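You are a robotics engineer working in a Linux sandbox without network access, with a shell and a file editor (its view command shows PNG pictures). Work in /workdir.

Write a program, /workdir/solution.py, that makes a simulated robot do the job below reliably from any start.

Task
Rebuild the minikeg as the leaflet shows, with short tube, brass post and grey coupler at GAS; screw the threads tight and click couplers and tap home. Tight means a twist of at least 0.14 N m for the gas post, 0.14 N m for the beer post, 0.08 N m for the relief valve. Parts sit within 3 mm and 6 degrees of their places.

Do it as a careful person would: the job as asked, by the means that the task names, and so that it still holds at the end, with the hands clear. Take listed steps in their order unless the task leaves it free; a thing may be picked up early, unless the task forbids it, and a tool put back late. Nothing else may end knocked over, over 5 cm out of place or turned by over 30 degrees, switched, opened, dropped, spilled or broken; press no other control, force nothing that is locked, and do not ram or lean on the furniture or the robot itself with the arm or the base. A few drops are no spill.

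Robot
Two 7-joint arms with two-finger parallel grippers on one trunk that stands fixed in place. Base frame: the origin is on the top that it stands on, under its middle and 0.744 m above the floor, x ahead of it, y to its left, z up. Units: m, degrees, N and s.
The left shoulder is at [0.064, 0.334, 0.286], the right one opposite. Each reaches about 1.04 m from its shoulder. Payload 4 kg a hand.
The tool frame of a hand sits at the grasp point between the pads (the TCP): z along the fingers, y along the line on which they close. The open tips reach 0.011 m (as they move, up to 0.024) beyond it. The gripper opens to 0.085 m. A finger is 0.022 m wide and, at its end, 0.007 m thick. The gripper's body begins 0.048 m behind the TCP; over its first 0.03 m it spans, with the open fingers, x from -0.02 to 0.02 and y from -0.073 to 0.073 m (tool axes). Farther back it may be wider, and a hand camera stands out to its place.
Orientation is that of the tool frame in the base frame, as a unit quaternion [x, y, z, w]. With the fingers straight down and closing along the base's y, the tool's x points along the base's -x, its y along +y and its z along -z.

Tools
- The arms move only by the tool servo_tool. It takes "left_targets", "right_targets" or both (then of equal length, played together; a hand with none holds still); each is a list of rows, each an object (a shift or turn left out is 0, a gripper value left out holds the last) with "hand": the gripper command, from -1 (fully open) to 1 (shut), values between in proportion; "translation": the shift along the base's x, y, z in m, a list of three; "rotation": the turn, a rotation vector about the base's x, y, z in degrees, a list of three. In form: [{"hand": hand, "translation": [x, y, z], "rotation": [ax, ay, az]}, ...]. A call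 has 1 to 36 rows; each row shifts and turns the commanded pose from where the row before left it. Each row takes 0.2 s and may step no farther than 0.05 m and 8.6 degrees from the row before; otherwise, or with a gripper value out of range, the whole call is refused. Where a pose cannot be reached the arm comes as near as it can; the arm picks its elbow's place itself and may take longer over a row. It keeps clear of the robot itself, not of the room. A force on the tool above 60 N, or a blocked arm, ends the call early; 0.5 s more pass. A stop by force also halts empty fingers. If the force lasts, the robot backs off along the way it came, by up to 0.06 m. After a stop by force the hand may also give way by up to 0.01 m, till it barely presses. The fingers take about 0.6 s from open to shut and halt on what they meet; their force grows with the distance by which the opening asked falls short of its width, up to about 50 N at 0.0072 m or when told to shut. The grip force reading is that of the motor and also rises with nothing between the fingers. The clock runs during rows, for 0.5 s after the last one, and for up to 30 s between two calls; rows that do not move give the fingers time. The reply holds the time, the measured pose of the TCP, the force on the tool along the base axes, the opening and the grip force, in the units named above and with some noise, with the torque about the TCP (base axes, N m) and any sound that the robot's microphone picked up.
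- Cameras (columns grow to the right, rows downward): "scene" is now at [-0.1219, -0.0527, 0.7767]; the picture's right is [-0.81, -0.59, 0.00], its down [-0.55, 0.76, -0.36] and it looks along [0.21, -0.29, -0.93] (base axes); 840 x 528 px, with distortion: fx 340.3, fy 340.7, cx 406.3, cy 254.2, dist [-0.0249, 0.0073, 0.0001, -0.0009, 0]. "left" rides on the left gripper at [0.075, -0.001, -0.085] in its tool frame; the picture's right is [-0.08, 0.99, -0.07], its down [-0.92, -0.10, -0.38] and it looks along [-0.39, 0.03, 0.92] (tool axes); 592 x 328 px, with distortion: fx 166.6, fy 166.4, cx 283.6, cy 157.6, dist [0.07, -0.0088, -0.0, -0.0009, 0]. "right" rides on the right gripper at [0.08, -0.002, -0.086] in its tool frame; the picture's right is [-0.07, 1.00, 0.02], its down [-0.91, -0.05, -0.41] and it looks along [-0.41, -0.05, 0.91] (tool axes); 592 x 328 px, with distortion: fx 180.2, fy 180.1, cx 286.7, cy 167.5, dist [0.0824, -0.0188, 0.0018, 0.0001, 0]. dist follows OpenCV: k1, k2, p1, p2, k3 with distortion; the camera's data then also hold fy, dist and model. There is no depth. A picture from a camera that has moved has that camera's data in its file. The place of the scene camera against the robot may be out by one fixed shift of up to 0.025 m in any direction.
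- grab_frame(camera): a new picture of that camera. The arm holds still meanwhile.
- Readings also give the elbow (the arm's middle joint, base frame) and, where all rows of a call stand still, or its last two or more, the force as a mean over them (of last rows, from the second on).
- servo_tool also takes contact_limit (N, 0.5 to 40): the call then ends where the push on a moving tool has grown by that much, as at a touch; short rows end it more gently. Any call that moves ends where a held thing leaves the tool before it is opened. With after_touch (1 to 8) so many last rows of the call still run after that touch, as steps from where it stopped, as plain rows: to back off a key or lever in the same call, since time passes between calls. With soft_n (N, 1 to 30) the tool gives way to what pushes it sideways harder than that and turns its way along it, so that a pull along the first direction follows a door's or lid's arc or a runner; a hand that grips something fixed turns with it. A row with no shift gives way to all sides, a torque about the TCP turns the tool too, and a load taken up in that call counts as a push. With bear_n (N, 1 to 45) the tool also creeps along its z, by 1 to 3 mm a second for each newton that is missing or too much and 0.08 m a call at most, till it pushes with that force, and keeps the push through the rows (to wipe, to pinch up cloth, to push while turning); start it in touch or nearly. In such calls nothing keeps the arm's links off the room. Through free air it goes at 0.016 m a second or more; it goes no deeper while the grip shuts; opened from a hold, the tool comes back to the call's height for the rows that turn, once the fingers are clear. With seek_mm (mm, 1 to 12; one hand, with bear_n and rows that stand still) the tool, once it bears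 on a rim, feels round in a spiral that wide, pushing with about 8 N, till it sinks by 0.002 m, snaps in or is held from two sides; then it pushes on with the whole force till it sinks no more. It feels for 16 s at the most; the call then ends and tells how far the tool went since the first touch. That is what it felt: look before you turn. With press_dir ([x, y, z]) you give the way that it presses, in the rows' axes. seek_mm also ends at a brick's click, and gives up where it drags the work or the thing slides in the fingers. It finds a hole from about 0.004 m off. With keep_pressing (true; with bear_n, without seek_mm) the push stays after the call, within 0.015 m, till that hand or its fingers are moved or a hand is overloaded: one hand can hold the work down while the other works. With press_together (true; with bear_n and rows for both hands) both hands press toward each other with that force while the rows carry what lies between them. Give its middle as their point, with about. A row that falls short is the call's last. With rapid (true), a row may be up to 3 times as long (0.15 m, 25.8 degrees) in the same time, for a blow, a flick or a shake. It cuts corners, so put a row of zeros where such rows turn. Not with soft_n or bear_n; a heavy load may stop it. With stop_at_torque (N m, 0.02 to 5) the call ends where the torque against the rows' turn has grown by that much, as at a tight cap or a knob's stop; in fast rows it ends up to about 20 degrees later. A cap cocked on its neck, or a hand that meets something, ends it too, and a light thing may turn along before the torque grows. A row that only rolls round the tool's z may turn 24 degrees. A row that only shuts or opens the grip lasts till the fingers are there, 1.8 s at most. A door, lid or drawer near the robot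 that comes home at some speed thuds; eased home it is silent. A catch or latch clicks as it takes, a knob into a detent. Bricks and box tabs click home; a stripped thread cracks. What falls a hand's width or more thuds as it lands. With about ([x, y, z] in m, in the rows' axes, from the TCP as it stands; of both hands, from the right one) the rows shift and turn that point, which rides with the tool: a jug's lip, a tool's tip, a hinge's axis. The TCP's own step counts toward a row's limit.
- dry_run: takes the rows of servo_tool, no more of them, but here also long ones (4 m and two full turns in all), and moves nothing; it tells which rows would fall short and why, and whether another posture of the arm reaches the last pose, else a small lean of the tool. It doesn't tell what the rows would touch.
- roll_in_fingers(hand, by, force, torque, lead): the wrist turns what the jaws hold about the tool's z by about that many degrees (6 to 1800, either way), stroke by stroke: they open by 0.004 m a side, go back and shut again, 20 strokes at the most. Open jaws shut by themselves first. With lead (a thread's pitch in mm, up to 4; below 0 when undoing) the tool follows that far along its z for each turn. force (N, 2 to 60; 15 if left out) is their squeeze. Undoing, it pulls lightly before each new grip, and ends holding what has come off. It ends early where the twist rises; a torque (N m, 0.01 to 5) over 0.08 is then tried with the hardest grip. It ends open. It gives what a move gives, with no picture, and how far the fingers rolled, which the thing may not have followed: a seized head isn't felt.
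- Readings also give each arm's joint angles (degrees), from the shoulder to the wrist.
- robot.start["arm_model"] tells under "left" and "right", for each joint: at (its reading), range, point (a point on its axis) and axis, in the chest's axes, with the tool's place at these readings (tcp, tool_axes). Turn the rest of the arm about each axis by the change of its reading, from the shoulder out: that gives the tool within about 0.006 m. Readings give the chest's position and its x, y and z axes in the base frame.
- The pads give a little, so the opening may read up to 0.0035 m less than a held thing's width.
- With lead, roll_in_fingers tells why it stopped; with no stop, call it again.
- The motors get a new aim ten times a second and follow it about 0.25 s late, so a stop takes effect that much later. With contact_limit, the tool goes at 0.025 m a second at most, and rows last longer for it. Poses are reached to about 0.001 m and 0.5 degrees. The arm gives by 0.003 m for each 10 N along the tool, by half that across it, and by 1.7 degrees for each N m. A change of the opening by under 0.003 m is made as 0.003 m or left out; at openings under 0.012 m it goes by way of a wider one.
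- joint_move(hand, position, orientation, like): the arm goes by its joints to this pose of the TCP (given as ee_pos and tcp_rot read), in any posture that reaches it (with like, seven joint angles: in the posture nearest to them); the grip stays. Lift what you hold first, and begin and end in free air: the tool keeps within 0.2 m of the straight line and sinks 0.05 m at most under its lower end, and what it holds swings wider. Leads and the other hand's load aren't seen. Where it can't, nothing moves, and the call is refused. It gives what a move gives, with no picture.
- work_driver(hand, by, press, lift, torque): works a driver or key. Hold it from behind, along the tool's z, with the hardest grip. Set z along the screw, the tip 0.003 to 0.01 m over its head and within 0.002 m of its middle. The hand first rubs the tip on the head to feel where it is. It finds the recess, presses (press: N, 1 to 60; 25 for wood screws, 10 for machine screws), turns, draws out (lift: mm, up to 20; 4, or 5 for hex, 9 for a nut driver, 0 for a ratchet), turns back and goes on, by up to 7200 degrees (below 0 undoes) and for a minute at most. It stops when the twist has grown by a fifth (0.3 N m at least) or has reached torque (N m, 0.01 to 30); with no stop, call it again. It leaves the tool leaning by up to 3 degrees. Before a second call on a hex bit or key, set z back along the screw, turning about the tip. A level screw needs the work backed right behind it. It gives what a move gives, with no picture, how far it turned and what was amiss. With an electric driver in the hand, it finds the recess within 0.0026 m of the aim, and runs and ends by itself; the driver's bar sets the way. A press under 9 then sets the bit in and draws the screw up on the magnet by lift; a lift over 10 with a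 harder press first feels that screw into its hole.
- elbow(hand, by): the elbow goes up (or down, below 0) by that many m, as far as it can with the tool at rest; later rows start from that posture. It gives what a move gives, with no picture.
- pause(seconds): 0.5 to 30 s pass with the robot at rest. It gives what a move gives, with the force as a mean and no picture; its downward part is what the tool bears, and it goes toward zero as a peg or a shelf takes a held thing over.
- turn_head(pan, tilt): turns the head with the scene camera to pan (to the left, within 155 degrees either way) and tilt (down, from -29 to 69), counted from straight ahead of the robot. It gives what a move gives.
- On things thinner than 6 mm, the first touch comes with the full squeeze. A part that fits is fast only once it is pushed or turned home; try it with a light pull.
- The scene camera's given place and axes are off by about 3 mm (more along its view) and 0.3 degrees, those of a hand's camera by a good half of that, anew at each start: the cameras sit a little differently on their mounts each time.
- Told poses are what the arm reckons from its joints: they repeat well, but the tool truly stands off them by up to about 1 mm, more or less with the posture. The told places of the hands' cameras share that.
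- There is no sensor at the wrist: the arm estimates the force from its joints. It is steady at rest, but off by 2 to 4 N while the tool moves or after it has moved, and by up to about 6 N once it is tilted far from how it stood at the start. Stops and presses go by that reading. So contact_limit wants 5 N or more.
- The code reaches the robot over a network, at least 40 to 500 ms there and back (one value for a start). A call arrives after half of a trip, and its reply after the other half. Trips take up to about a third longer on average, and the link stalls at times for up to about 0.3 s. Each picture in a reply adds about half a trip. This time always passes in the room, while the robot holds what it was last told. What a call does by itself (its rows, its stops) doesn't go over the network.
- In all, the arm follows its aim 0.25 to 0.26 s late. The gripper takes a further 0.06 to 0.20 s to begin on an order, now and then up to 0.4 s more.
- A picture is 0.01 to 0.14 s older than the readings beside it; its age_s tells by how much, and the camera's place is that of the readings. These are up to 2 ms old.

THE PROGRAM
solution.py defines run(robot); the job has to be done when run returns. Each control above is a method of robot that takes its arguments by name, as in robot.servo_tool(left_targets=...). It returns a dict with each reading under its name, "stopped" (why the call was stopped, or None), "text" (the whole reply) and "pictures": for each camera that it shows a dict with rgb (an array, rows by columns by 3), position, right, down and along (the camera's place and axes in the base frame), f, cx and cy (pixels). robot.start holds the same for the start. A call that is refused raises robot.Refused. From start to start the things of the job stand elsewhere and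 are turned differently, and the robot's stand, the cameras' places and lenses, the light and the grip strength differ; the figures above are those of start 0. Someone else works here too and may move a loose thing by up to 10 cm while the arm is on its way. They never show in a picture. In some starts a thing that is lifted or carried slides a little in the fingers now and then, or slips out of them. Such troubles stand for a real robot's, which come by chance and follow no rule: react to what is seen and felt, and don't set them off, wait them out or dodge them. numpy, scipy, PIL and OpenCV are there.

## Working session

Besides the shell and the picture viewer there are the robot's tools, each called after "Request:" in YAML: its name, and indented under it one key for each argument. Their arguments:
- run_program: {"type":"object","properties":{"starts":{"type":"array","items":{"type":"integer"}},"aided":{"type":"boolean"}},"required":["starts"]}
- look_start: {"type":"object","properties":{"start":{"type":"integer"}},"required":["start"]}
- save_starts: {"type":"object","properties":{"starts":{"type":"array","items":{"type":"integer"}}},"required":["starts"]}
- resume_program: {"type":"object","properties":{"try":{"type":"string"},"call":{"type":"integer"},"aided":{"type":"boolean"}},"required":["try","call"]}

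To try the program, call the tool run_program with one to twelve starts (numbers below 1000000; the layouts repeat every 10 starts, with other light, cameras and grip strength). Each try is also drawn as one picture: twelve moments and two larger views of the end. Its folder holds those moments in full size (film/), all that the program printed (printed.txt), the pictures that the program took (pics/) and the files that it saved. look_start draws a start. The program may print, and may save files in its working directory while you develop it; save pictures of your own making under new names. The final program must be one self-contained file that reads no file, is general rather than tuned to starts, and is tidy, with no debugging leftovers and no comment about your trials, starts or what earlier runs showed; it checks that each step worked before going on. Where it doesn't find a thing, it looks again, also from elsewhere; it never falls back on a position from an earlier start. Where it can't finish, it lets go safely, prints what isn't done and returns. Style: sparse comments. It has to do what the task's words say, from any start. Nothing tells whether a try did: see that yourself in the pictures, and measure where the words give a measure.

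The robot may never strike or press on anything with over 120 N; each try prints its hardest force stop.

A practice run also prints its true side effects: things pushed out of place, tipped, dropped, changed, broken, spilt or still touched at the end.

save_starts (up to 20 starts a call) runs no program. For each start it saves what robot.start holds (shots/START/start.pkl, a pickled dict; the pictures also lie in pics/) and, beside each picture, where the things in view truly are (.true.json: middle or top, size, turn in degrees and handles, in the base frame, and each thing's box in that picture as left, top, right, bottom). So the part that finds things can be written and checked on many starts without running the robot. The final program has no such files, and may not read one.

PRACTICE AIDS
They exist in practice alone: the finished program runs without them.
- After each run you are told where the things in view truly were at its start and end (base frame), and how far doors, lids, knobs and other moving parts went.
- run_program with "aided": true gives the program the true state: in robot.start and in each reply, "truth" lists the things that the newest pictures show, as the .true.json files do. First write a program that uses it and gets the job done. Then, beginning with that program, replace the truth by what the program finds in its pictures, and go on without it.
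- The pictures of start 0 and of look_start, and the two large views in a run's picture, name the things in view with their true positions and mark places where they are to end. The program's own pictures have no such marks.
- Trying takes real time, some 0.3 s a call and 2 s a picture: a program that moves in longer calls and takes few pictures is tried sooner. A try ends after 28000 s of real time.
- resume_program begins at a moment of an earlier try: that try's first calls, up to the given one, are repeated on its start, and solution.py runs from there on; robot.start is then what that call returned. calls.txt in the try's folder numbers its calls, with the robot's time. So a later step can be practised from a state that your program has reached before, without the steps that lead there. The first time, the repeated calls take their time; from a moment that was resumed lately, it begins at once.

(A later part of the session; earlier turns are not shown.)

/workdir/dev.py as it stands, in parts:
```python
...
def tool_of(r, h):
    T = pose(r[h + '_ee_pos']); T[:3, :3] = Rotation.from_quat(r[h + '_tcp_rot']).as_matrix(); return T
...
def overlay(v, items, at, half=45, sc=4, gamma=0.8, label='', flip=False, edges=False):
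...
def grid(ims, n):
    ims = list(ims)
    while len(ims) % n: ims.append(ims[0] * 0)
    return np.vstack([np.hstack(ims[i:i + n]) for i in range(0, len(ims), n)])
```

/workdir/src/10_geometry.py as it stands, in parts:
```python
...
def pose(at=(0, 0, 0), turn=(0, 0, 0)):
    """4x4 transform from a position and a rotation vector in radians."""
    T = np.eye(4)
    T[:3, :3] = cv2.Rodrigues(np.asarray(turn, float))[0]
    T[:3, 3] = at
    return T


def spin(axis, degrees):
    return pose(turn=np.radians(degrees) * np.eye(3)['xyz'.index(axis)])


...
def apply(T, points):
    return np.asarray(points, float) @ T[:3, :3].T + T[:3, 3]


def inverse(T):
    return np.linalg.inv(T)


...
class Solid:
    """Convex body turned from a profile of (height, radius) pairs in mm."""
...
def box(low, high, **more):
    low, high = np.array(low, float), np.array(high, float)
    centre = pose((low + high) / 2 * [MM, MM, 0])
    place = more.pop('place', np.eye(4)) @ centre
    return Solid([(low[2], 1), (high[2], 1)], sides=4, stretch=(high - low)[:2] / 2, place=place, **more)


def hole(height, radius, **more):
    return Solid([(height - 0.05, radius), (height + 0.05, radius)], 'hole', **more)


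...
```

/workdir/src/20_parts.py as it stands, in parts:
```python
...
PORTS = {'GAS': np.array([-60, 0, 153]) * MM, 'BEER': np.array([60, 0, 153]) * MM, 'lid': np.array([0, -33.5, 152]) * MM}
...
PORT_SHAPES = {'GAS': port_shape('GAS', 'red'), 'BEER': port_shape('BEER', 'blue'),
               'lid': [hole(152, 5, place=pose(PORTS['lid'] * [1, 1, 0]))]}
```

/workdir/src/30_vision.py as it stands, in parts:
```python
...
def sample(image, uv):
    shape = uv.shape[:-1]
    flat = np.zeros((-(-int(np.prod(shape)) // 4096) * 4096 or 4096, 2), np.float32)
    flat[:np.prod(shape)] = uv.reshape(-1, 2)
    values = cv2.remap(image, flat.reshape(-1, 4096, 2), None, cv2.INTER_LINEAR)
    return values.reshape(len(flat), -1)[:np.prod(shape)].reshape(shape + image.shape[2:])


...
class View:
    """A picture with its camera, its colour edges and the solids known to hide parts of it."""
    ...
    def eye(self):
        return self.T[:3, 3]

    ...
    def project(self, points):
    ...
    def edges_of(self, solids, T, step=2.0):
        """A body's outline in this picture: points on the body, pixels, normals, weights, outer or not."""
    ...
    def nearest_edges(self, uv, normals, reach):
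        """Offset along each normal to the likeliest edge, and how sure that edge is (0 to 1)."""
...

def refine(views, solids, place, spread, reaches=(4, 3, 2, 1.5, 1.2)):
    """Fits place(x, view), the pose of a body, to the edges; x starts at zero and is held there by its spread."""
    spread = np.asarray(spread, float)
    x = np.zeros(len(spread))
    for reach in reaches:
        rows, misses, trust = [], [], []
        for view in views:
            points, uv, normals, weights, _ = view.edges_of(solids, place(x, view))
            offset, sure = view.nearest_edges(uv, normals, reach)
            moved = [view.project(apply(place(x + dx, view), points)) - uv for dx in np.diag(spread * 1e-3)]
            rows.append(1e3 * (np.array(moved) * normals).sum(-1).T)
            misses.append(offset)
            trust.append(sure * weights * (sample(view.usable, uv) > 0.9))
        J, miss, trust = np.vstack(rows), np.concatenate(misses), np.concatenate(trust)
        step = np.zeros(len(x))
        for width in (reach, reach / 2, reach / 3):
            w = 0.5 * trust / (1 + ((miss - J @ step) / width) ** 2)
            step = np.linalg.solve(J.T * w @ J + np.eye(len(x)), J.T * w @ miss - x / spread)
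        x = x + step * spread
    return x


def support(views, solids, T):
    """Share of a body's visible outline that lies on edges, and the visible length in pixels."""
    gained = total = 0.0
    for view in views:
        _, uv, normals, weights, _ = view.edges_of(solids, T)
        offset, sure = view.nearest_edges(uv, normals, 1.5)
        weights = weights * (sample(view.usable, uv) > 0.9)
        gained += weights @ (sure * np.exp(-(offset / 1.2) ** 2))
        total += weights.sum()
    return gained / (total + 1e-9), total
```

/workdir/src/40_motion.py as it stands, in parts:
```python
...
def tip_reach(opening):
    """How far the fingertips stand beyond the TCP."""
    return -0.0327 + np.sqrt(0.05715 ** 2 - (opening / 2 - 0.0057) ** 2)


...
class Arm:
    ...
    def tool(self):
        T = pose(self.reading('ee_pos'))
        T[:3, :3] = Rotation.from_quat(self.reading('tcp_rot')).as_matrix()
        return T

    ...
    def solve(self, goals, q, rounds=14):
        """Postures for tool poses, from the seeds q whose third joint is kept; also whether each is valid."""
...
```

View /workdir/runs/007_start21/film.png

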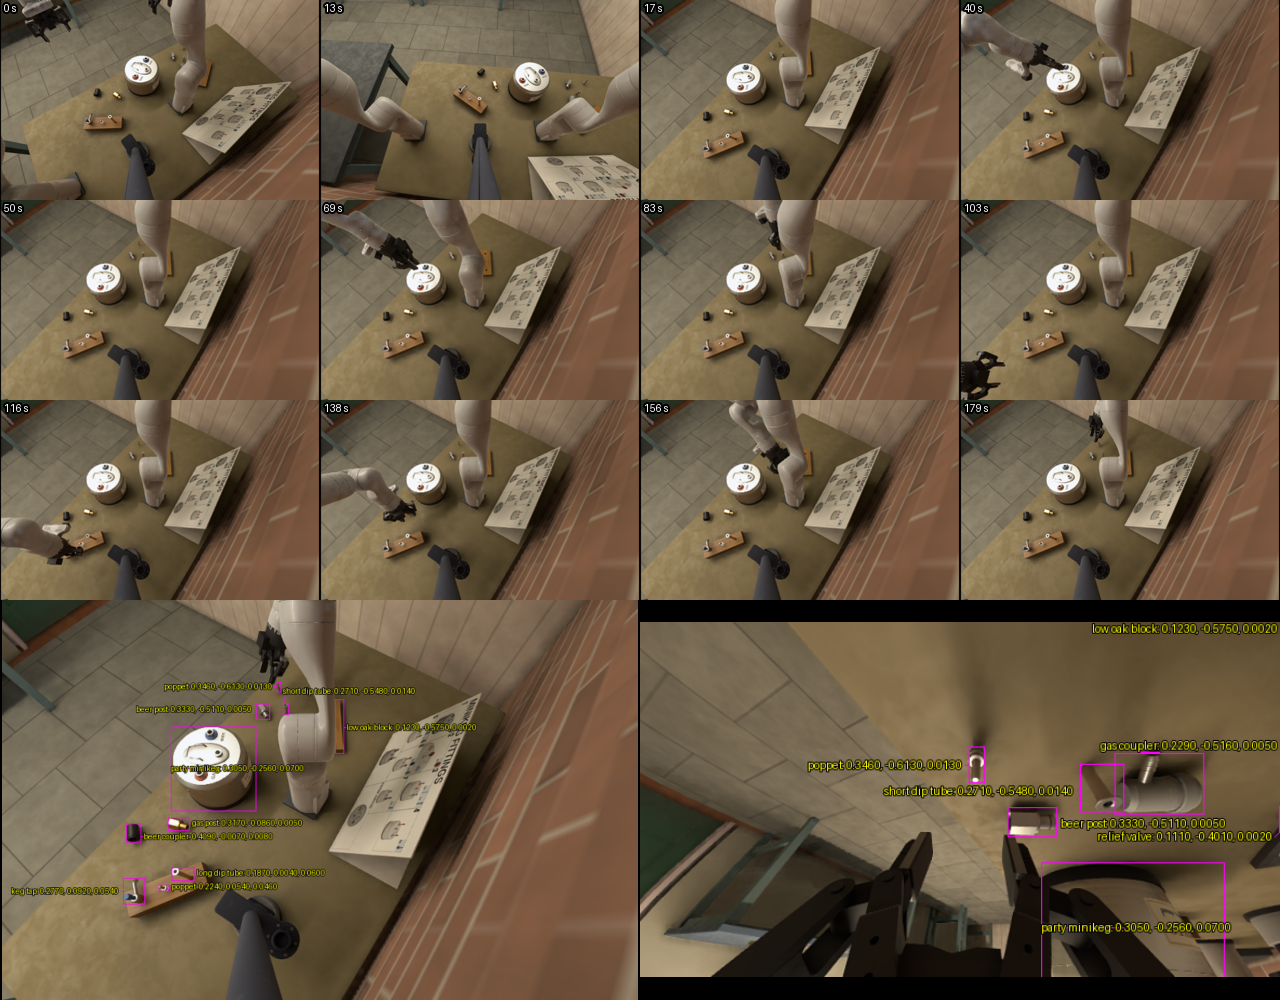

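```bash
cd /workdir && cat >> dev.py <<'E'
import json
from PIL import Image
SETS = sorted(glob.glob('/workdir/runs/00[67]_start*'), key=lambda s: s[-2:])
def picture_files(run):
    return [f for f in sorted(glob.glob(run + '/pics/*.png'), key=lambda f: int(os.path.basename(f).split('_')[0])) if not os.path.basename(f).startswith('000_')]
def read_picture(f):
    d = json.load(open(f[:-4] + '.json')); d['rgb'] = np.array(Image.open(f).convert('RGB')); return d
def load_set(run, want=lambda p: True):
    rec = pickle.load(open(run + '/rec.pkl', 'rb')); out = []
    files = picture_files(run); assert len(files) == len(rec['pics']), (len(files), len(rec['pics']))
    for f, p in zip(files, rec['pics']):
        if not want(p): continue
        h = p['camera']; d = read_picture(f)
        v = View(d, tool_of(p['read'], h) if h != 'scene' else None); v.cam, v.tag, v.read, v.truth, v.file, v.d = h, p['tag'], p['read'], p['truth'], f, d
        v.opening = p['read'].get(h + '_gripper_width'); out.append(v)
    return out, list(rec['truth'].values())
E
cat > t5.py <<'E'
from dev import *
L=[]
for run in SETS[:10]:
    V,truth=load_set(run,lambda p:p['tag'].startswith(('poppet','keg tap')))
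    for v in V:
        c=np.array(eval(v.tag[v.tag.index('['):]))
        if v.tag.startswith('poppet'): L.append(overlay(v,[],c,24,3.2,flip=True))
cv2.imwrite('v/a.png',grid(L,8))
L=[]
for run in SETS[:10]:
    V,truth=load_set(run,lambda p:p['tag'].startswith(('keg tap')))
    for v in V:
        c=np.array(eval(v.tag[v.tag.index('['):]))
        L.append(overlay(v,[],c,50,2.5,flip=True))
cv2.imwrite('v/b.png',grid(L,5))
print(truth)
E
python3 t5.py
```

```text
[{'name': 'party minikeg', 'centre': [0.299, -0.28, 0.073], 'size': [0.192, 0.192, 0.155], 'yaw': 57.0, 'tilt': 0, 'foot_top_z': [-0.005, 0.151]}, {'name': 'poppet', 'centre': [0.268, -0.66, 0.016], 'size': [0.012, 0.012, 0.041], 'yaw': -53.0, 'tilt': 0, 'foot_top_z': [-0.005, 0.036]}, {'name': 'long dip tube', 'centre': [0.223, -0.04, 0.063], 'size': [0.016, 0.016, 0.127], 'yaw': 2.0, 'tilt': 0, 'foot_top_z': [-0.001, 0.126]}, {'name': 'poppet', 'centre': [0.199, 0.016, 0.049], 'size': [0.012, 0.012, 0.041], 'yaw': 169.0, 'tilt': 0, 'foot_top_z': [0.028, 0.069]}, {'name': 'gas post', 'centre': [0.38, 0.026, 0.008], 'size': [0.026, 0.03, 0.048], 'yaw': 52.0, 'tilt': 90, 'foot_top_z': [-0.005, 0.021]}, {'name': 'gas coupler', 'centre': [0.463, -0.592, 0.008], 'size': [0.033, 0.052, 0.042], 'yaw': -171.0, 'tilt': 93, 'foot_top_z': [-0.016, 0.032]}, {'name': 'beer post', 'centre': [0.422, -0.066, 0.008], 'size': [0.026, 0.03, 0.048], 'yaw': -23.0, 'tilt': 90, 'foot_top_z': [-0.005, 0.021]}, {'name': 'beer coupler', 'centre': [0.407, -0.475, 0.011], 'size': [0.033, 0.033, 0.042], 'yaw': -131.0, 'tilt': 94, 'foot_top_z': [-0.007, 0.029]}, {'name': 'relief valve', 'centre': [0.481, -0.478, 0.005], 'size': [0.02, 0.02, 0.029], 'yaw': -171.0, 'tilt': 90, 'foot_top_z': [-0.005, 0.015]}, {'name': 'keg tap', 'centre': [0.192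, 0.081, 0.057], 'size': [0.02, 0.06, 0.073], 'yaw': 113.0, 'tilt': 0, 'foot_top_z': [0.02, 0.093]}, {'name': 'low oak block', 'centre': [0.307, -0.525, 0.025], 'size': [0.19, 0.06, 0.02], 'yaw': 79.0, 'tilt': 90, 'foot_top_z': [-0.005, 0.055]}, {'name': 'leaflet', 'centre': [0.053, -0.655, 0.128], 'size': [0.42, 0.193, 0.265], 'yaw': 94.0, 'tilt': 0, 'foot_top_z': [-0.005, 0.261]}, {'name': 'high oak block', 'centre': [0.199, 0.016, 0.015], 'size': [0.19, 0.06, 0.04], 'yaw': 113.0, 'tilt': 0, 'foot_top_z': [-0.005, 0.035]}, {'name': 'short dip tube', 'centre': [0.177, -0.537, 0.017], 'size': [0.016, 0.016, 0.044], 'yaw': -176.0, 'tilt': 0, 'foot_top_z': [-0.005, 0.039]}]
```

View /workdir/v/a.png

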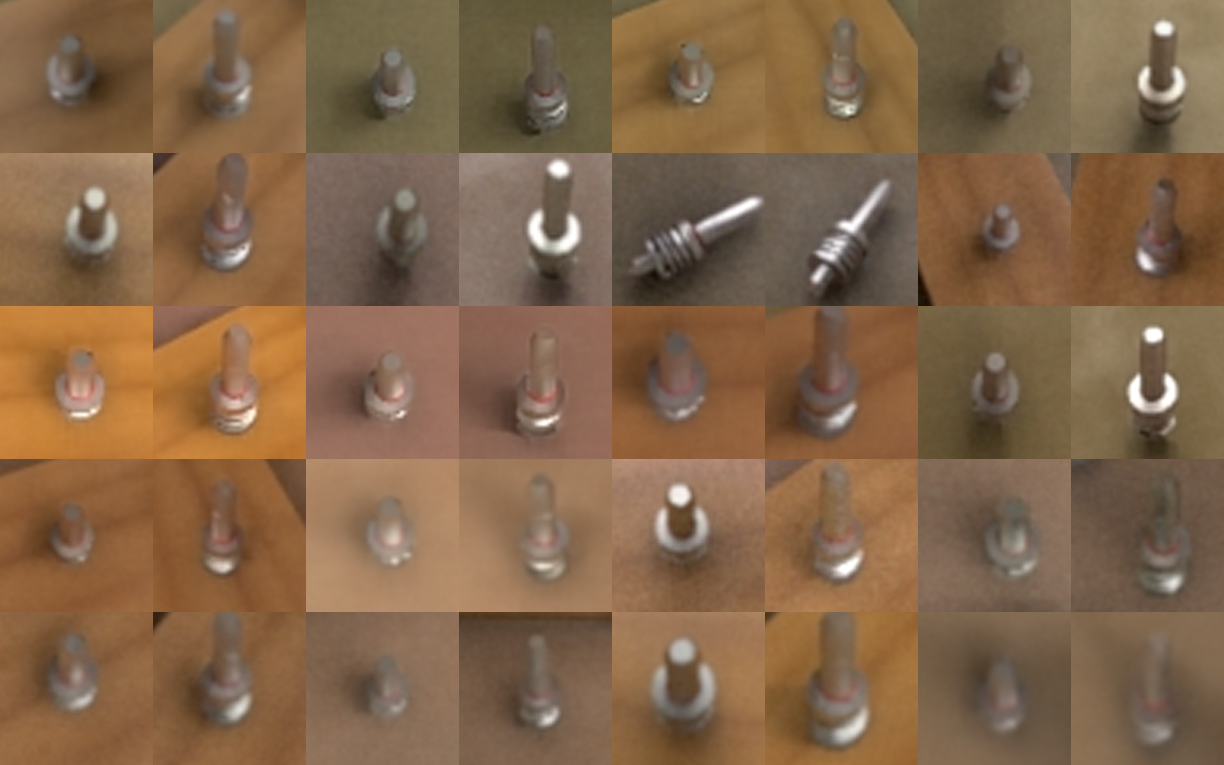

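View /workdir/v/b.png

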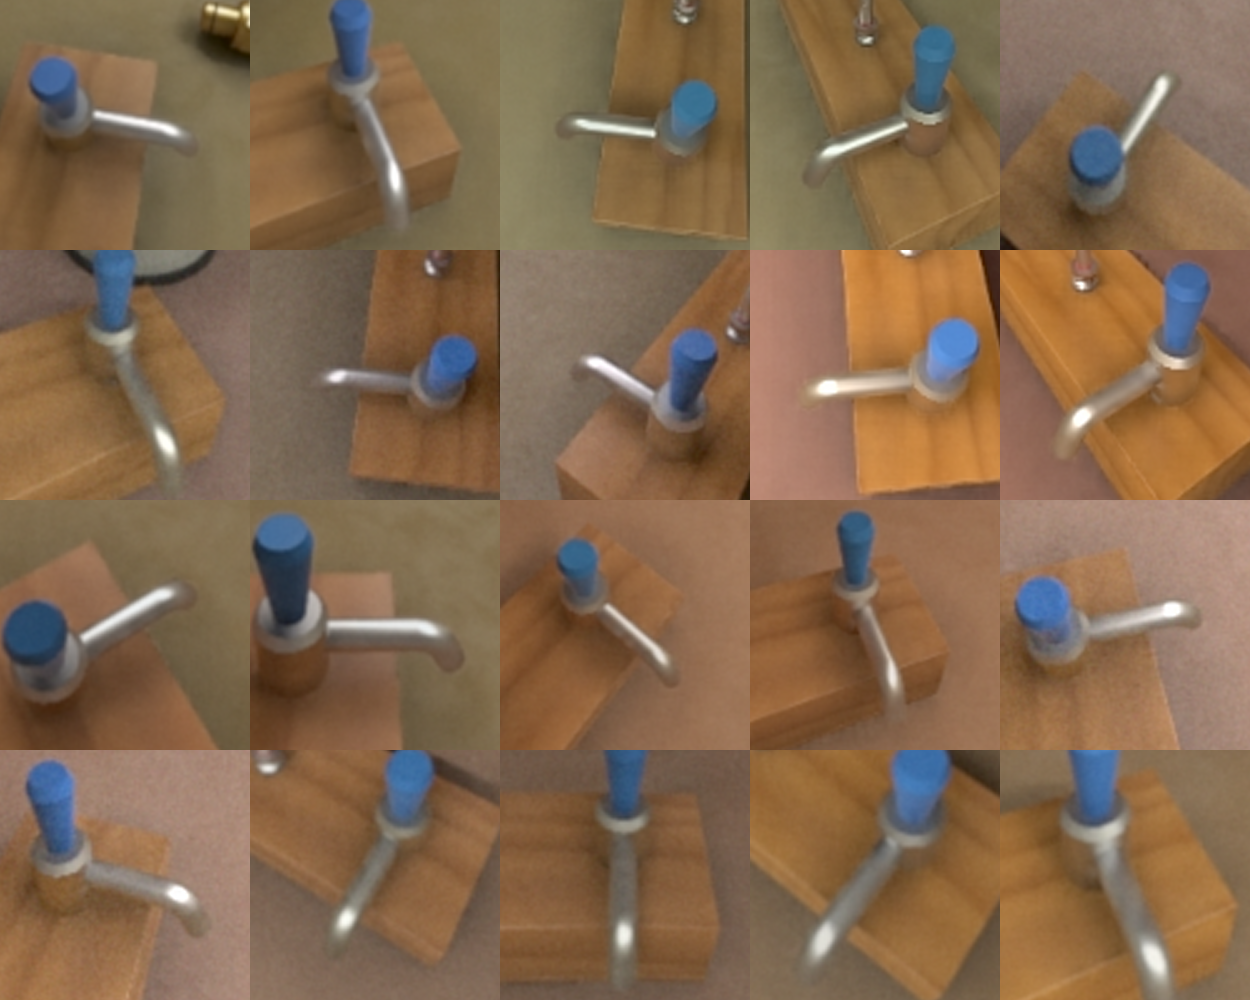

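```bash
cd /workdir && cat > t5.py <<'E'
from dev import *
L=[];P=[]
for run in SETS[:10]:
    V,truth=load_set(run,lambda p:p['tag'] in('keg','pads'))
    k=[t for t in truth if t['name']=='party minikeg'][0]; K=pose([*k['centre'][:2],k['foot_top_z'][0]])@spin('z',k['yaw'])
    kv=[v for v in V if v.tag=='keg']
    if len(L)<6: L.append(overlay(kv[2],[],apply(K,[0,0,.15]),105,2,1,flip=True))
    for v in [v for v in V if v.tag=='pads'][:2]:
        if len(P)<12: P.append(overlay(v,[],apply(v.tool,[0,0,0]),60,2.6,0.7))
cv2.imwrite('v/a.png',grid(L,3)); cv2.imwrite('v/b.png',grid(P,4))
E
python3 t5.py
```

```text
(no output)
```

View /workdir/v/a.png

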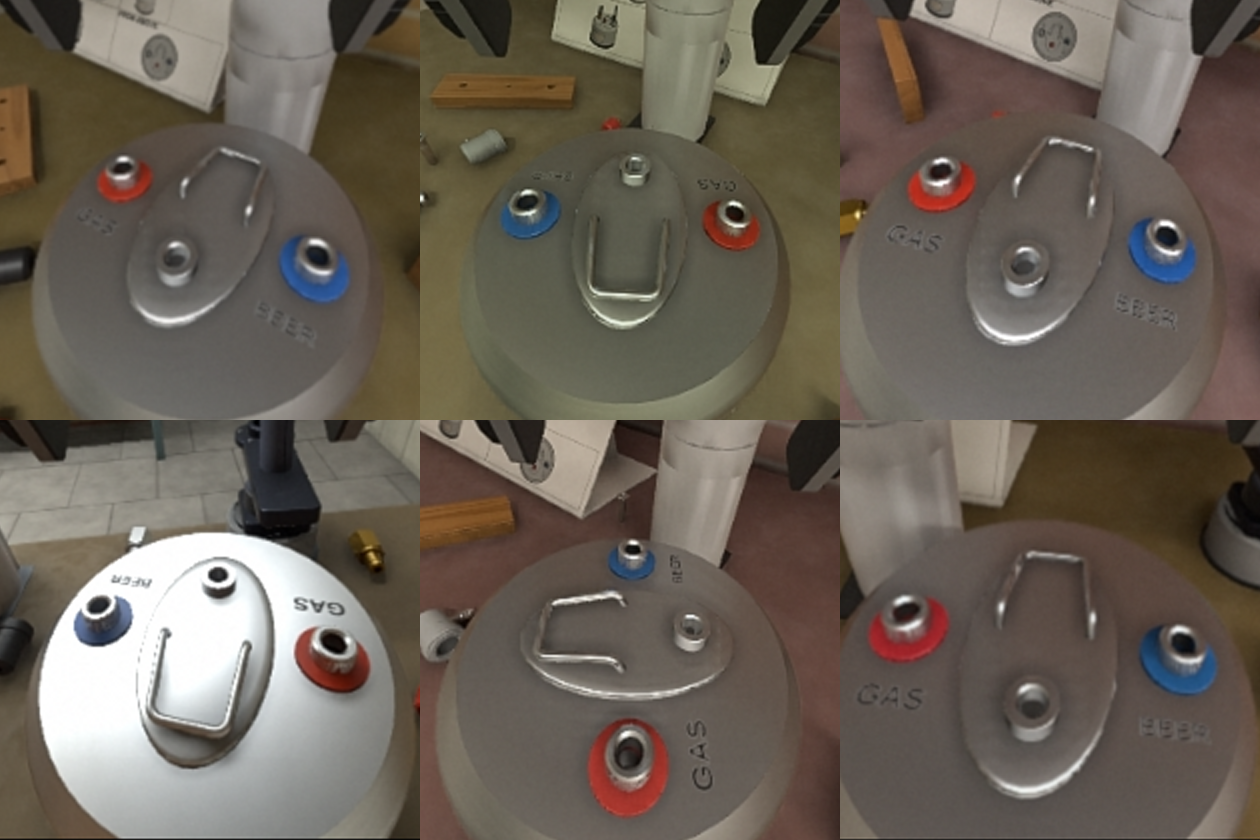

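View /workdir/v/b.png

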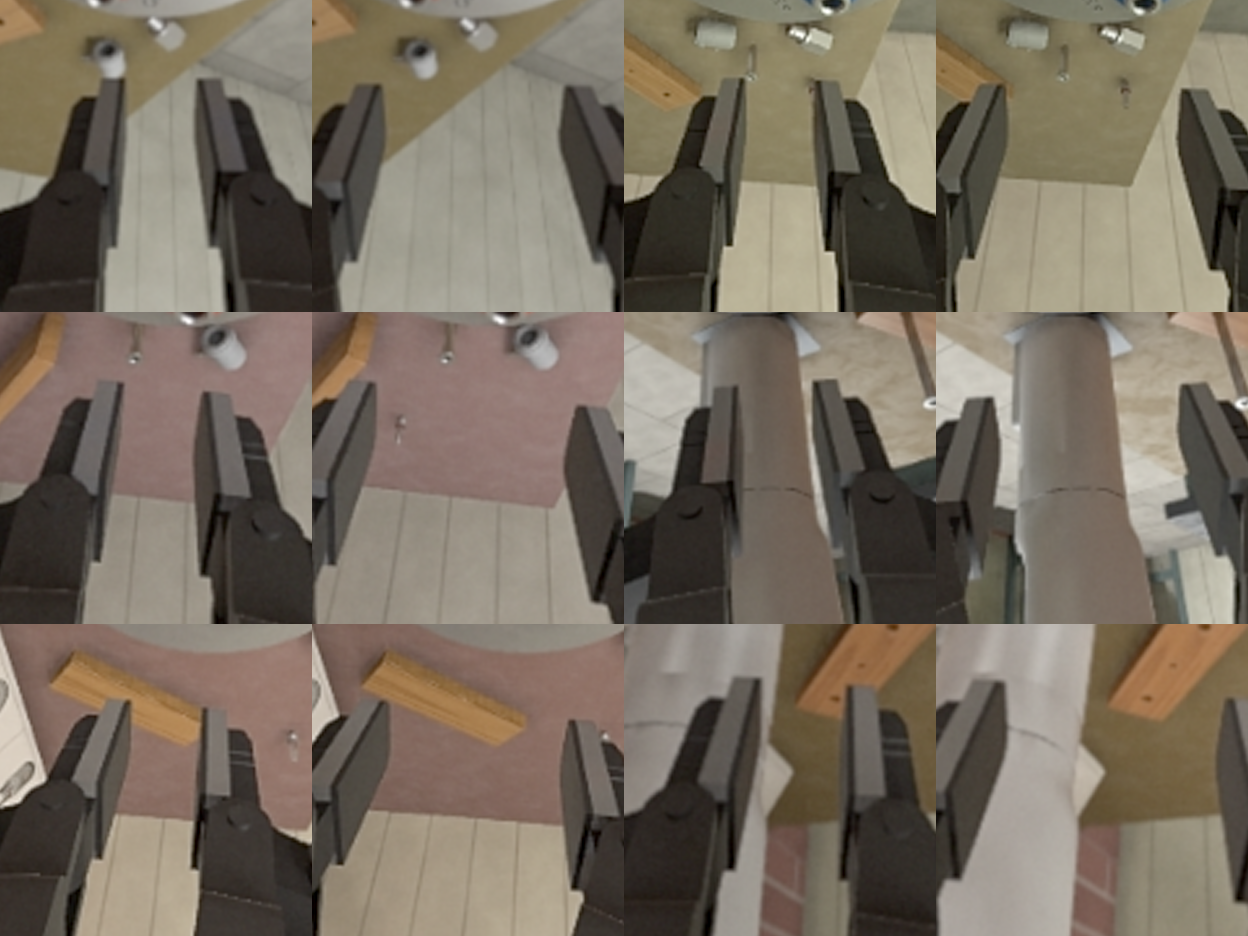

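```bash
cd /workdir && python3 - <<'E'
s=open('src/30_vision.py').read()
a=s.index('def refine('); b=s.index('def support(')
s=s[:a]+'''def refine(sights, spread, reaches=(4, 3, 2, 1.5, 1.2)):
    """Fits x to the edges, held near zero by its spread. A sight is a view, a body's solids and its pose as a function of x."""
    spread = np.asarray(spread, float)
    x = np.zeros(len(spread))
    for reach in reaches:
        rows, misses, trust = [], [], []
        for view, solids, place in sights:
            points, uv, normals, weights, _ = view.edges_of(solids, place(x))
            offset, sure = view.nearest_edges(uv, normals, reach)
            moved = view.project([apply(place(x + dx), points) for dx in np.diag(spread * 1e-3)]) - uv
            rows.append(1e3 * (moved * normals).sum(-1).T)
            misses.append(offset)
            trust.append(sure * weights * (sample(view.usable, uv) > 0.9))
        J, miss, trust = np.vstack(rows), np.concatenate(misses), np.concatenate(trust)
        step = np.zeros(len(x))
        for width in (reach, reach / 2, reach / 3):
            w = 0.5 * trust / (1 + ((miss - J @ step) / width) ** 2)
            step = np.linalg.solve(J.T * w @ J + np.eye(len(x)), J.T * w @ miss - x / spread)
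        x = x + step * spread
    return x


'''+s[b:]
open('src/30_vision.py','w').write(s)
E
cat > t6.py <<'E'
from dev import *
np.set_printoptions(precision=2,suppress=True,linewidth=170)
def scaled(r,z,at,dy=0):
    A=np.diag([1+r,1+r,1,1.]); return pose(at+np.array([0,dy,z]))@A
ring=[Solid([(139.9,16.5),(140.5,16.5)])]; boss=[Solid([(140.5,9.4),(153,9.4)])]; hl=[hole(153,5.5)]; vh=[hole(152,5)]; vb=[Solid([(144,8.5),(152,8.5)])]
top=[hole(140,86)]
L=[];R=[]
for run in SETS:
    V,truth=load_set(run,lambda p:p['tag'] in('keg',))
    k=[t for t in truth if t['name']=='party minikeg'][0]; K=pose([*k['centre'][:2],k['foot_top_z'][0]])@spin('z',k['yaw'])
    def body(x,v):
        o=4 if v.cam=='left' else 10
        return v.tool@inverse(pose(x[o:o+3],x[o+3:o+6]))@inverse(v.tool)@pose(x[:3])@K@spin('z',x[3])
    sp=[.001,.001,.001,.5]+[.002]*3+[.003]*3+[.002]*3+[.003]*3
    S=[(v,PORT_SHAPES['GAS'][:2]+PORT_SHAPES['BEER'][:2],lambda x,v=v:body(x,v)) for v in V]
    x0=refine(S,sp,(6,5,4,3,2,1.5,1.2))
    S=[]
    full=[(ring,16),(boss,18),(hl,20)]
    for v in V:
        for sx in(-1,1):
            at=np.array([sx*.06,0,0])
            for sol,i in full: S.append((v,sol,lambda x,v=v,i=i,at=at:body(x0+x[:16],v)@scaled(x[i],x[i+1],at*(1+x[22]))))
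        at=np.array([0,-.0335,0])
        S.append((v,vh,lambda x,v=v,at=at:body(x0+x[:16],v)@scaled(x[23],x[24],at,x[25])))
        S.append((v,vb,lambda x,v=v,at=at:body(x0+x[:16],v)@scaled(x[26],x[27],at,x[25])))
    x=refine(S,sp+[.1,.002]*3+[.001]+[.1,.002,.002,.1,.002],(3,2,2,1.5,1.2,1.2))
    y=x0+x[:16]
    print(run[-2:],'keg',y[:3]*1000,round(y[3],2),'L',y[4:7]*1000,np.degrees(y[7:10]),'R',y[10:13]*1000,np.degrees(y[13:16]))
    r=[16.5*(1+x[16]),140.5+x[17]*1e3,9.4*(1+x[18]),153+x[19]*1e3,5.5*(1+x[20]),153+x[21]*1e3,5*(1+x[23]),152+x[24]*1e3,-33.5+x[25]*1e3,8.5*(1+x[26]),152+x[27]*1e3]; R.append(r); print('    ',np.array(r))
    for v in V[2:3]:
        for p in('GAS','lid'): L.append(overlay(v,[(s,pl(x)) for w,s,pl in S if w is v],apply(K,PORTS[p]),25,5,1,flip=True))
print(np.mean(R,0),np.std(R,0))
cv2.imwrite('v/a.png',grid(L,5))
E
time python3 t6.py
```

```text
20 keg [ 0.82  0.4  -0.42] -0.3 L [ 2.64 -1.17 -4.07] [0.03 0.23 0.13] R [-0.42  2.7  -2.84] [-0.05  0.1  -0.12]
     [ 16.61 141.76   9.29 153.19   5.66 151.64   5.88 152.69 -33.04   7.26 147.81]
21 keg [ 0.62  0.19 -0.1 ] 0.2 L [ 1.78  0.69 -4.  ] [-0.02  0.02  0.1 ] R [ 1.35  3.82 -7.37] [ 0.05  0.2  -0.03]
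     [ 16.6  142.24   9.33 153.17   5.64 151.67   6.51 151.3  -34.77   8.22 148.24]
22 keg [1.   0.39 0.53] -0.03 L [ 4.55 -0.4  -7.6 ] [0.04 0.16 0.02] R [ 1.57  3.74 -6.29] [-0.09  0.18  0.01]
     [ 16.61 142.15   9.43 153.1    5.57 151.83   5.8  152.63 -32.98   8.04 146.81]
23 keg [-0.38 -0.77  0.45] -0.23 L [ 3.36 -0.42 -7.85] [ 0.04 -0.01  0.04] R [ 1.38  2.53 -6.67] [ 0.09  0.04 -0.1 ]
     [ 16.57 141.63   9.34 153.8    5.8  152.97   5.57 152.66 -32.97   7.84 148.71]
24 keg [-0.26  0.4   0.39] -0.34 L [ 3.22 -0.03 -8.  ] [-0.11  0.02 -0.06] R [ 0.94  0.92 -9.35] [-0.1   0.06  0.15]
     [ 16.59 141.36   9.47 153.56   5.58 151.6    6.15 153.07 -33.11   9.28 150.09]
25 keg [ 0.48 -0.27  0.26] -0.11 L [ 1.65 -2.34 -7.55] [0.17 0.11 0.13] R [ 0.25  0.87 -4.78] [-0.11 -0.   -0.11]
     [ 16.63 141.77   9.53 153.01   5.52 151.41   5.71 152.02 -33.06   9.37 149.63]
26 keg [ 1.12 -0.28  0.91] -0.47 L [ 1.85 -1.31 -6.94] [-0.02  0.16 -0.28] R [ 1.6   1.62 -7.54] [0.01 0.17 0.22]
     [ 16.55 142.     9.46 152.47   5.47 151.53   5.41 152.24 -33.35   9.27 150.35]
27 keg [0.12 0.09 1.07] -0.32 L [ 2.71 -1.64 -4.84] [-0.06 -0.03 -0.08] R [ 1.25  2.94 -7.5 ] [-0.16 -0.13  0.14]
     [ 16.52 141.37   9.56 153.2    5.39 151.34   6.04 153.93 -32.93   8.99 149.47]
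28 keg [-0.1   0.42  0.71] -0.05 L [ 4.64 -0.7  -5.71] [-0.04  0.14 -0.1 ] R [  3.12   1.03 -10.11] [0.14 0.08 0.11]
     [ 16.52 141.57   9.59 152.49   5.37 151.72   5.93 153.22 -34.14   8.71 150.58]
29 keg [ 0.63 -0.1   1.13] 0.4 L [ 1.94 -1.1  -5.29] [-0.   -0.02  0.06] R [-0.1   1.97 -6.38] [-0.22 -0.07  0.1 ]
     [ 16.6  141.52   9.72 154.14   5.32 151.82   5.44 152.06 -33.16   8.75 149.44]
[ 16.58 141.74   9.47 153.21   5.53 151.75   5.85 152.58 -33.35   8.57 149.11] [0.04 0.29 0.13 0.5  0.14 0.43 0.32 0.69 0.58 0.67 1.14]
real	0m9.995s
user	0m16.211s
sys	0m0.096s
```

View /workdir/v/a.png

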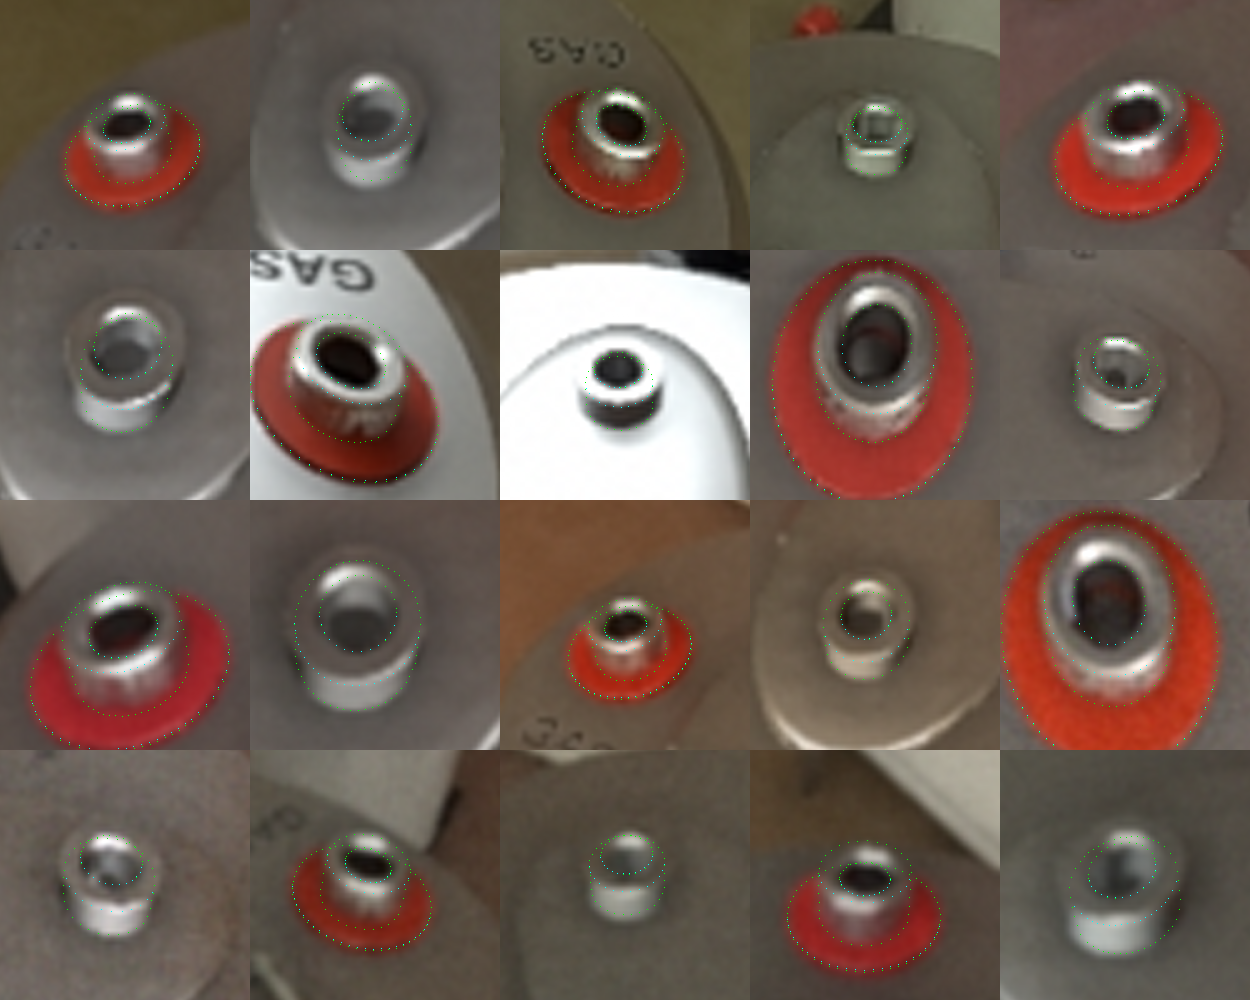

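```bash
cd /workdir && cat > t6.py <<'E'
from dev import *
np.set_printoptions(precision=2,suppress=True,linewidth=170)
def pads(w,tip,th=7,hx=11,ln=37.5):
    return [box((-hx,a,tip-ln),(hx,b,tip)) for a,b in ((w/2,w/2+th),(-w/2-th,-w/2))]
def port(sx): 
    p=pose([sx*.06,0,0]); return [Solid([(140.9,16.55),(141.7,16.55)],place=p),Solid([(141.7,9.45),(152,9.45),(153.2,8.3)],place=p,weight=.3),hole(151.8,5.5,place=p)]
sol=port(1)+port(-1)
R=[];P=[];L=[]
for run in SETS:
    A,truth=load_set(run,lambda p:p['tag'] in('keg','pads')); V=[v for v in A if v.tag=='keg']
    k=[t for t in truth if t['name']=='party minikeg'][0]; K=pose([*k['centre'][:2],k['foot_top_z'][0]])@spin('z',k['yaw'])
    def body(x,v):
        o=4 if v.cam=='left' else 10
        return v.tool@inverse(pose(x[o:o+3],x[o+3:o+6]))@inverse(v.tool)@pose(x[:3])@K@spin('z',x[3])@pose([0,0,.142])@np.diag([1+x[16]]*3+[1])@pose([0,0,-.142])
    sp=[.002,.002,.02,.5]+[.002]*3+[.003]*3+[.002]*3+[.003]*3+[.1]
    S=[(v,sol,lambda x,v=v:body(x,v)) for v in V]
    y=refine(S,sp,(6,5,4,3,2,1.5,1.2,1.2))
    print(run[-2:],'keg',y[:3]*1000,round(y[3],2),'scale',round(y[16],4),'L',y[4:7]*1000,np.degrees(y[7:10]),'R',y[10:13]*1000,np.degrees(y[13:16])); R.append(y)
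    for cam in('left','right'):
        W=[v for v in A if v.cam==cam][-3:]
        S=[(v,pads(v.opening*1e3,tip_reach(v.opening)*1e3),lambda x,v=v:v.tool@pose(-x)) for v in W]
        x=refine(S,[.002]*3,(7,6,5,4,3,2,1.5,1.2)); P.append(x*1000); print('     pads',cam,x*1000,[round(v.opening,4) for v in W])
        if len(L)<12:
            for v,s,pl in S[1:]: L.append(overlay(v,[(s,pl(x))],apply(v.tool,[0,0,0]),52,3,0.7))
R=np.array(R); print(R.mean(0)*1000,R.std(0)*1000); P=np.array(P); print(P[::2].mean(0),P[::2].std(0),P[1::2].mean(0),P[1::2].std(0))
cv2.imwrite('v/a.png',grid(L,4))
E
time python3 t6.py
```

```text
20 keg [ 0.7   0.36 -0.1 ] -0.29 scale -0.019 L [ 2.13 -1.05 -0.4 ] [0.03 0.13 0.09] R [-0.95  2.59  0.65] [-0.06  0.01 -0.09]
     pads left [ 1.46 -1.5   1.06] [0.0852, 0.0196, 0.0497]
     pads right [-0.78  2.42  2.18] [0.0852, 0.0196, 0.0508]
21 keg [0.44 0.17 0.36] 0.18 scale -0.0285 L [0.91 0.65 1.55] [-0.03 -0.02  0.06] R [ 0.59  3.65 -1.39] [-0.    0.08 -0.  ]
     pads left [1.32 0.38 1.31] [0.0851, 0.0205, 0.0504]
     pads right [ 0.53  3.29 -1.79] [0.0851, 0.02, 0.0499]
22 keg [0.86 0.31 0.94] -0.02 scale -0.0359 L [ 3.4  -0.44 -0.27] [ 0.03  0.1  -0.01] R [0.58 3.73 1.03] [-0.07  0.05  0.04]
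     pads left [ 3.74 -0.42 -0.74] [0.0853, 0.0196, 0.0496]
     pads right [1.26 3.35 0.77] [0.0853, 0.0196, 0.0496]
23 keg [-0.33 -0.76  0.44] -0.18 scale -0.0386 L [ 2.09 -0.37 -0.34] [ 0.   -0.06  0.01] R [0.65 2.23 1.22] [ 0.   -0.02 -0.04]
     pads left [ 2.58 -0.37 -1.57] [0.0852, 0.0201, 0.05]
     pads right [ 1.    2.65 -1.61] [0.0852, 0.0201, 0.05]
24 keg [-0.35  0.37  0.38] -0.3 scale -0.0439 L [1.69 0.14 0.81] [-0.04 -0.01 -0.08] R [-0.35  1.03 -0.59] [-0.05 -0.01  0.09]
     pads left [ 2.63  0.14 -0.86] [0.0853, 0.02, 0.05]
     pads right [ 0.63  0.58 -3.34] [0.0853, 0.0196, 0.0508]
25 keg [ 0.36 -0.31  0.23] -0.11 scale -0.0298 L [ 0.66 -2.48 -1.45] [0.03 0.01 0.09] R [-0.65  0.85  1.37] [-0.1  -0.03 -0.09]
     pads left [ 1.28 -2.85 -0.79] [0.0851, 0.0196, 0.0504]
     pads right [-0.67  1.16  1.48] [0.0851, 0.02, 0.0499]
26 keg [ 0.96 -0.32  1.1 ] -0.42 scale -0.0358 L [ 0.93 -1.27  0.44] [-0.02  0.06 -0.22] R [ 0.67  1.62 -0.14] [-0.    0.06  0.17]
     pads left [ 1.39 -1.57  0.13] [0.0851, 0.0199, 0.05]
     pads right [ 1.36  1.11 -1.02] [0.0851, 0.0196, 0.0503]
27 keg [0.07 0.12 1.11] -0.3 scale -0.0335 L [ 1.54 -1.5   1.52] [-0.02 -0.02 -0.06] R [ 0.03  3.12 -1.17] [-0.06 -0.1   0.06]
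     pads left [ 1.98 -1.68  2.06] [0.0851, 0.02, 0.05]
     pads right [ 0.35  2.88 -0.19] [0.0851, 0.02, 0.05]
28 keg [-0.11  0.44  1.69] -0.11 scale -0.0451 L [ 2.93 -0.65  2.4 ] [-0.    0.06 -0.04] R [ 1.53  0.92 -2.08] [0.06 0.01 0.03]
     pads left [ 4.   -1.08  0.27] [0.0853, 0.0197, 0.0508]
     pads right [ 2.33  0.27 -4.29] [0.0853, 0.02, 0.0499]
29 keg [ 0.54 -0.2   0.77] 0.44 scale -0.0278 L [ 0.92 -1.1   0.08] [-0.03 -0.07  0.03] R [-0.89  2.27 -0.45] [-0.13 -0.06  0.09]
     pads left [ 0.93 -0.8   1.67] [0.0852, 0.0196, 0.05]
     pads right [-1.01  1.62 -0.05] [0.0852, 0.0201, 0.05]
[   0.31    0.02    0.69 -110.92    1.72   -0.81    0.43   -0.08    0.32   -0.19    0.12    2.2    -0.16   -0.71   -0.      0.44  -33.79] [  0.45   0.38   0.5  244.69   0.88   0.84   1.09   0.48   1.11   1.54   0.77   1.03   1.13   0.92   0.9    1.36   7.48]
[ 2.13 -0.98  0.26] [1.02 0.92 1.17] [ 0.5   1.93 -0.79] [1.01 1.07 1.94]
real	0m6.649s
user	0m6.685s
sys	0m0.136s
```

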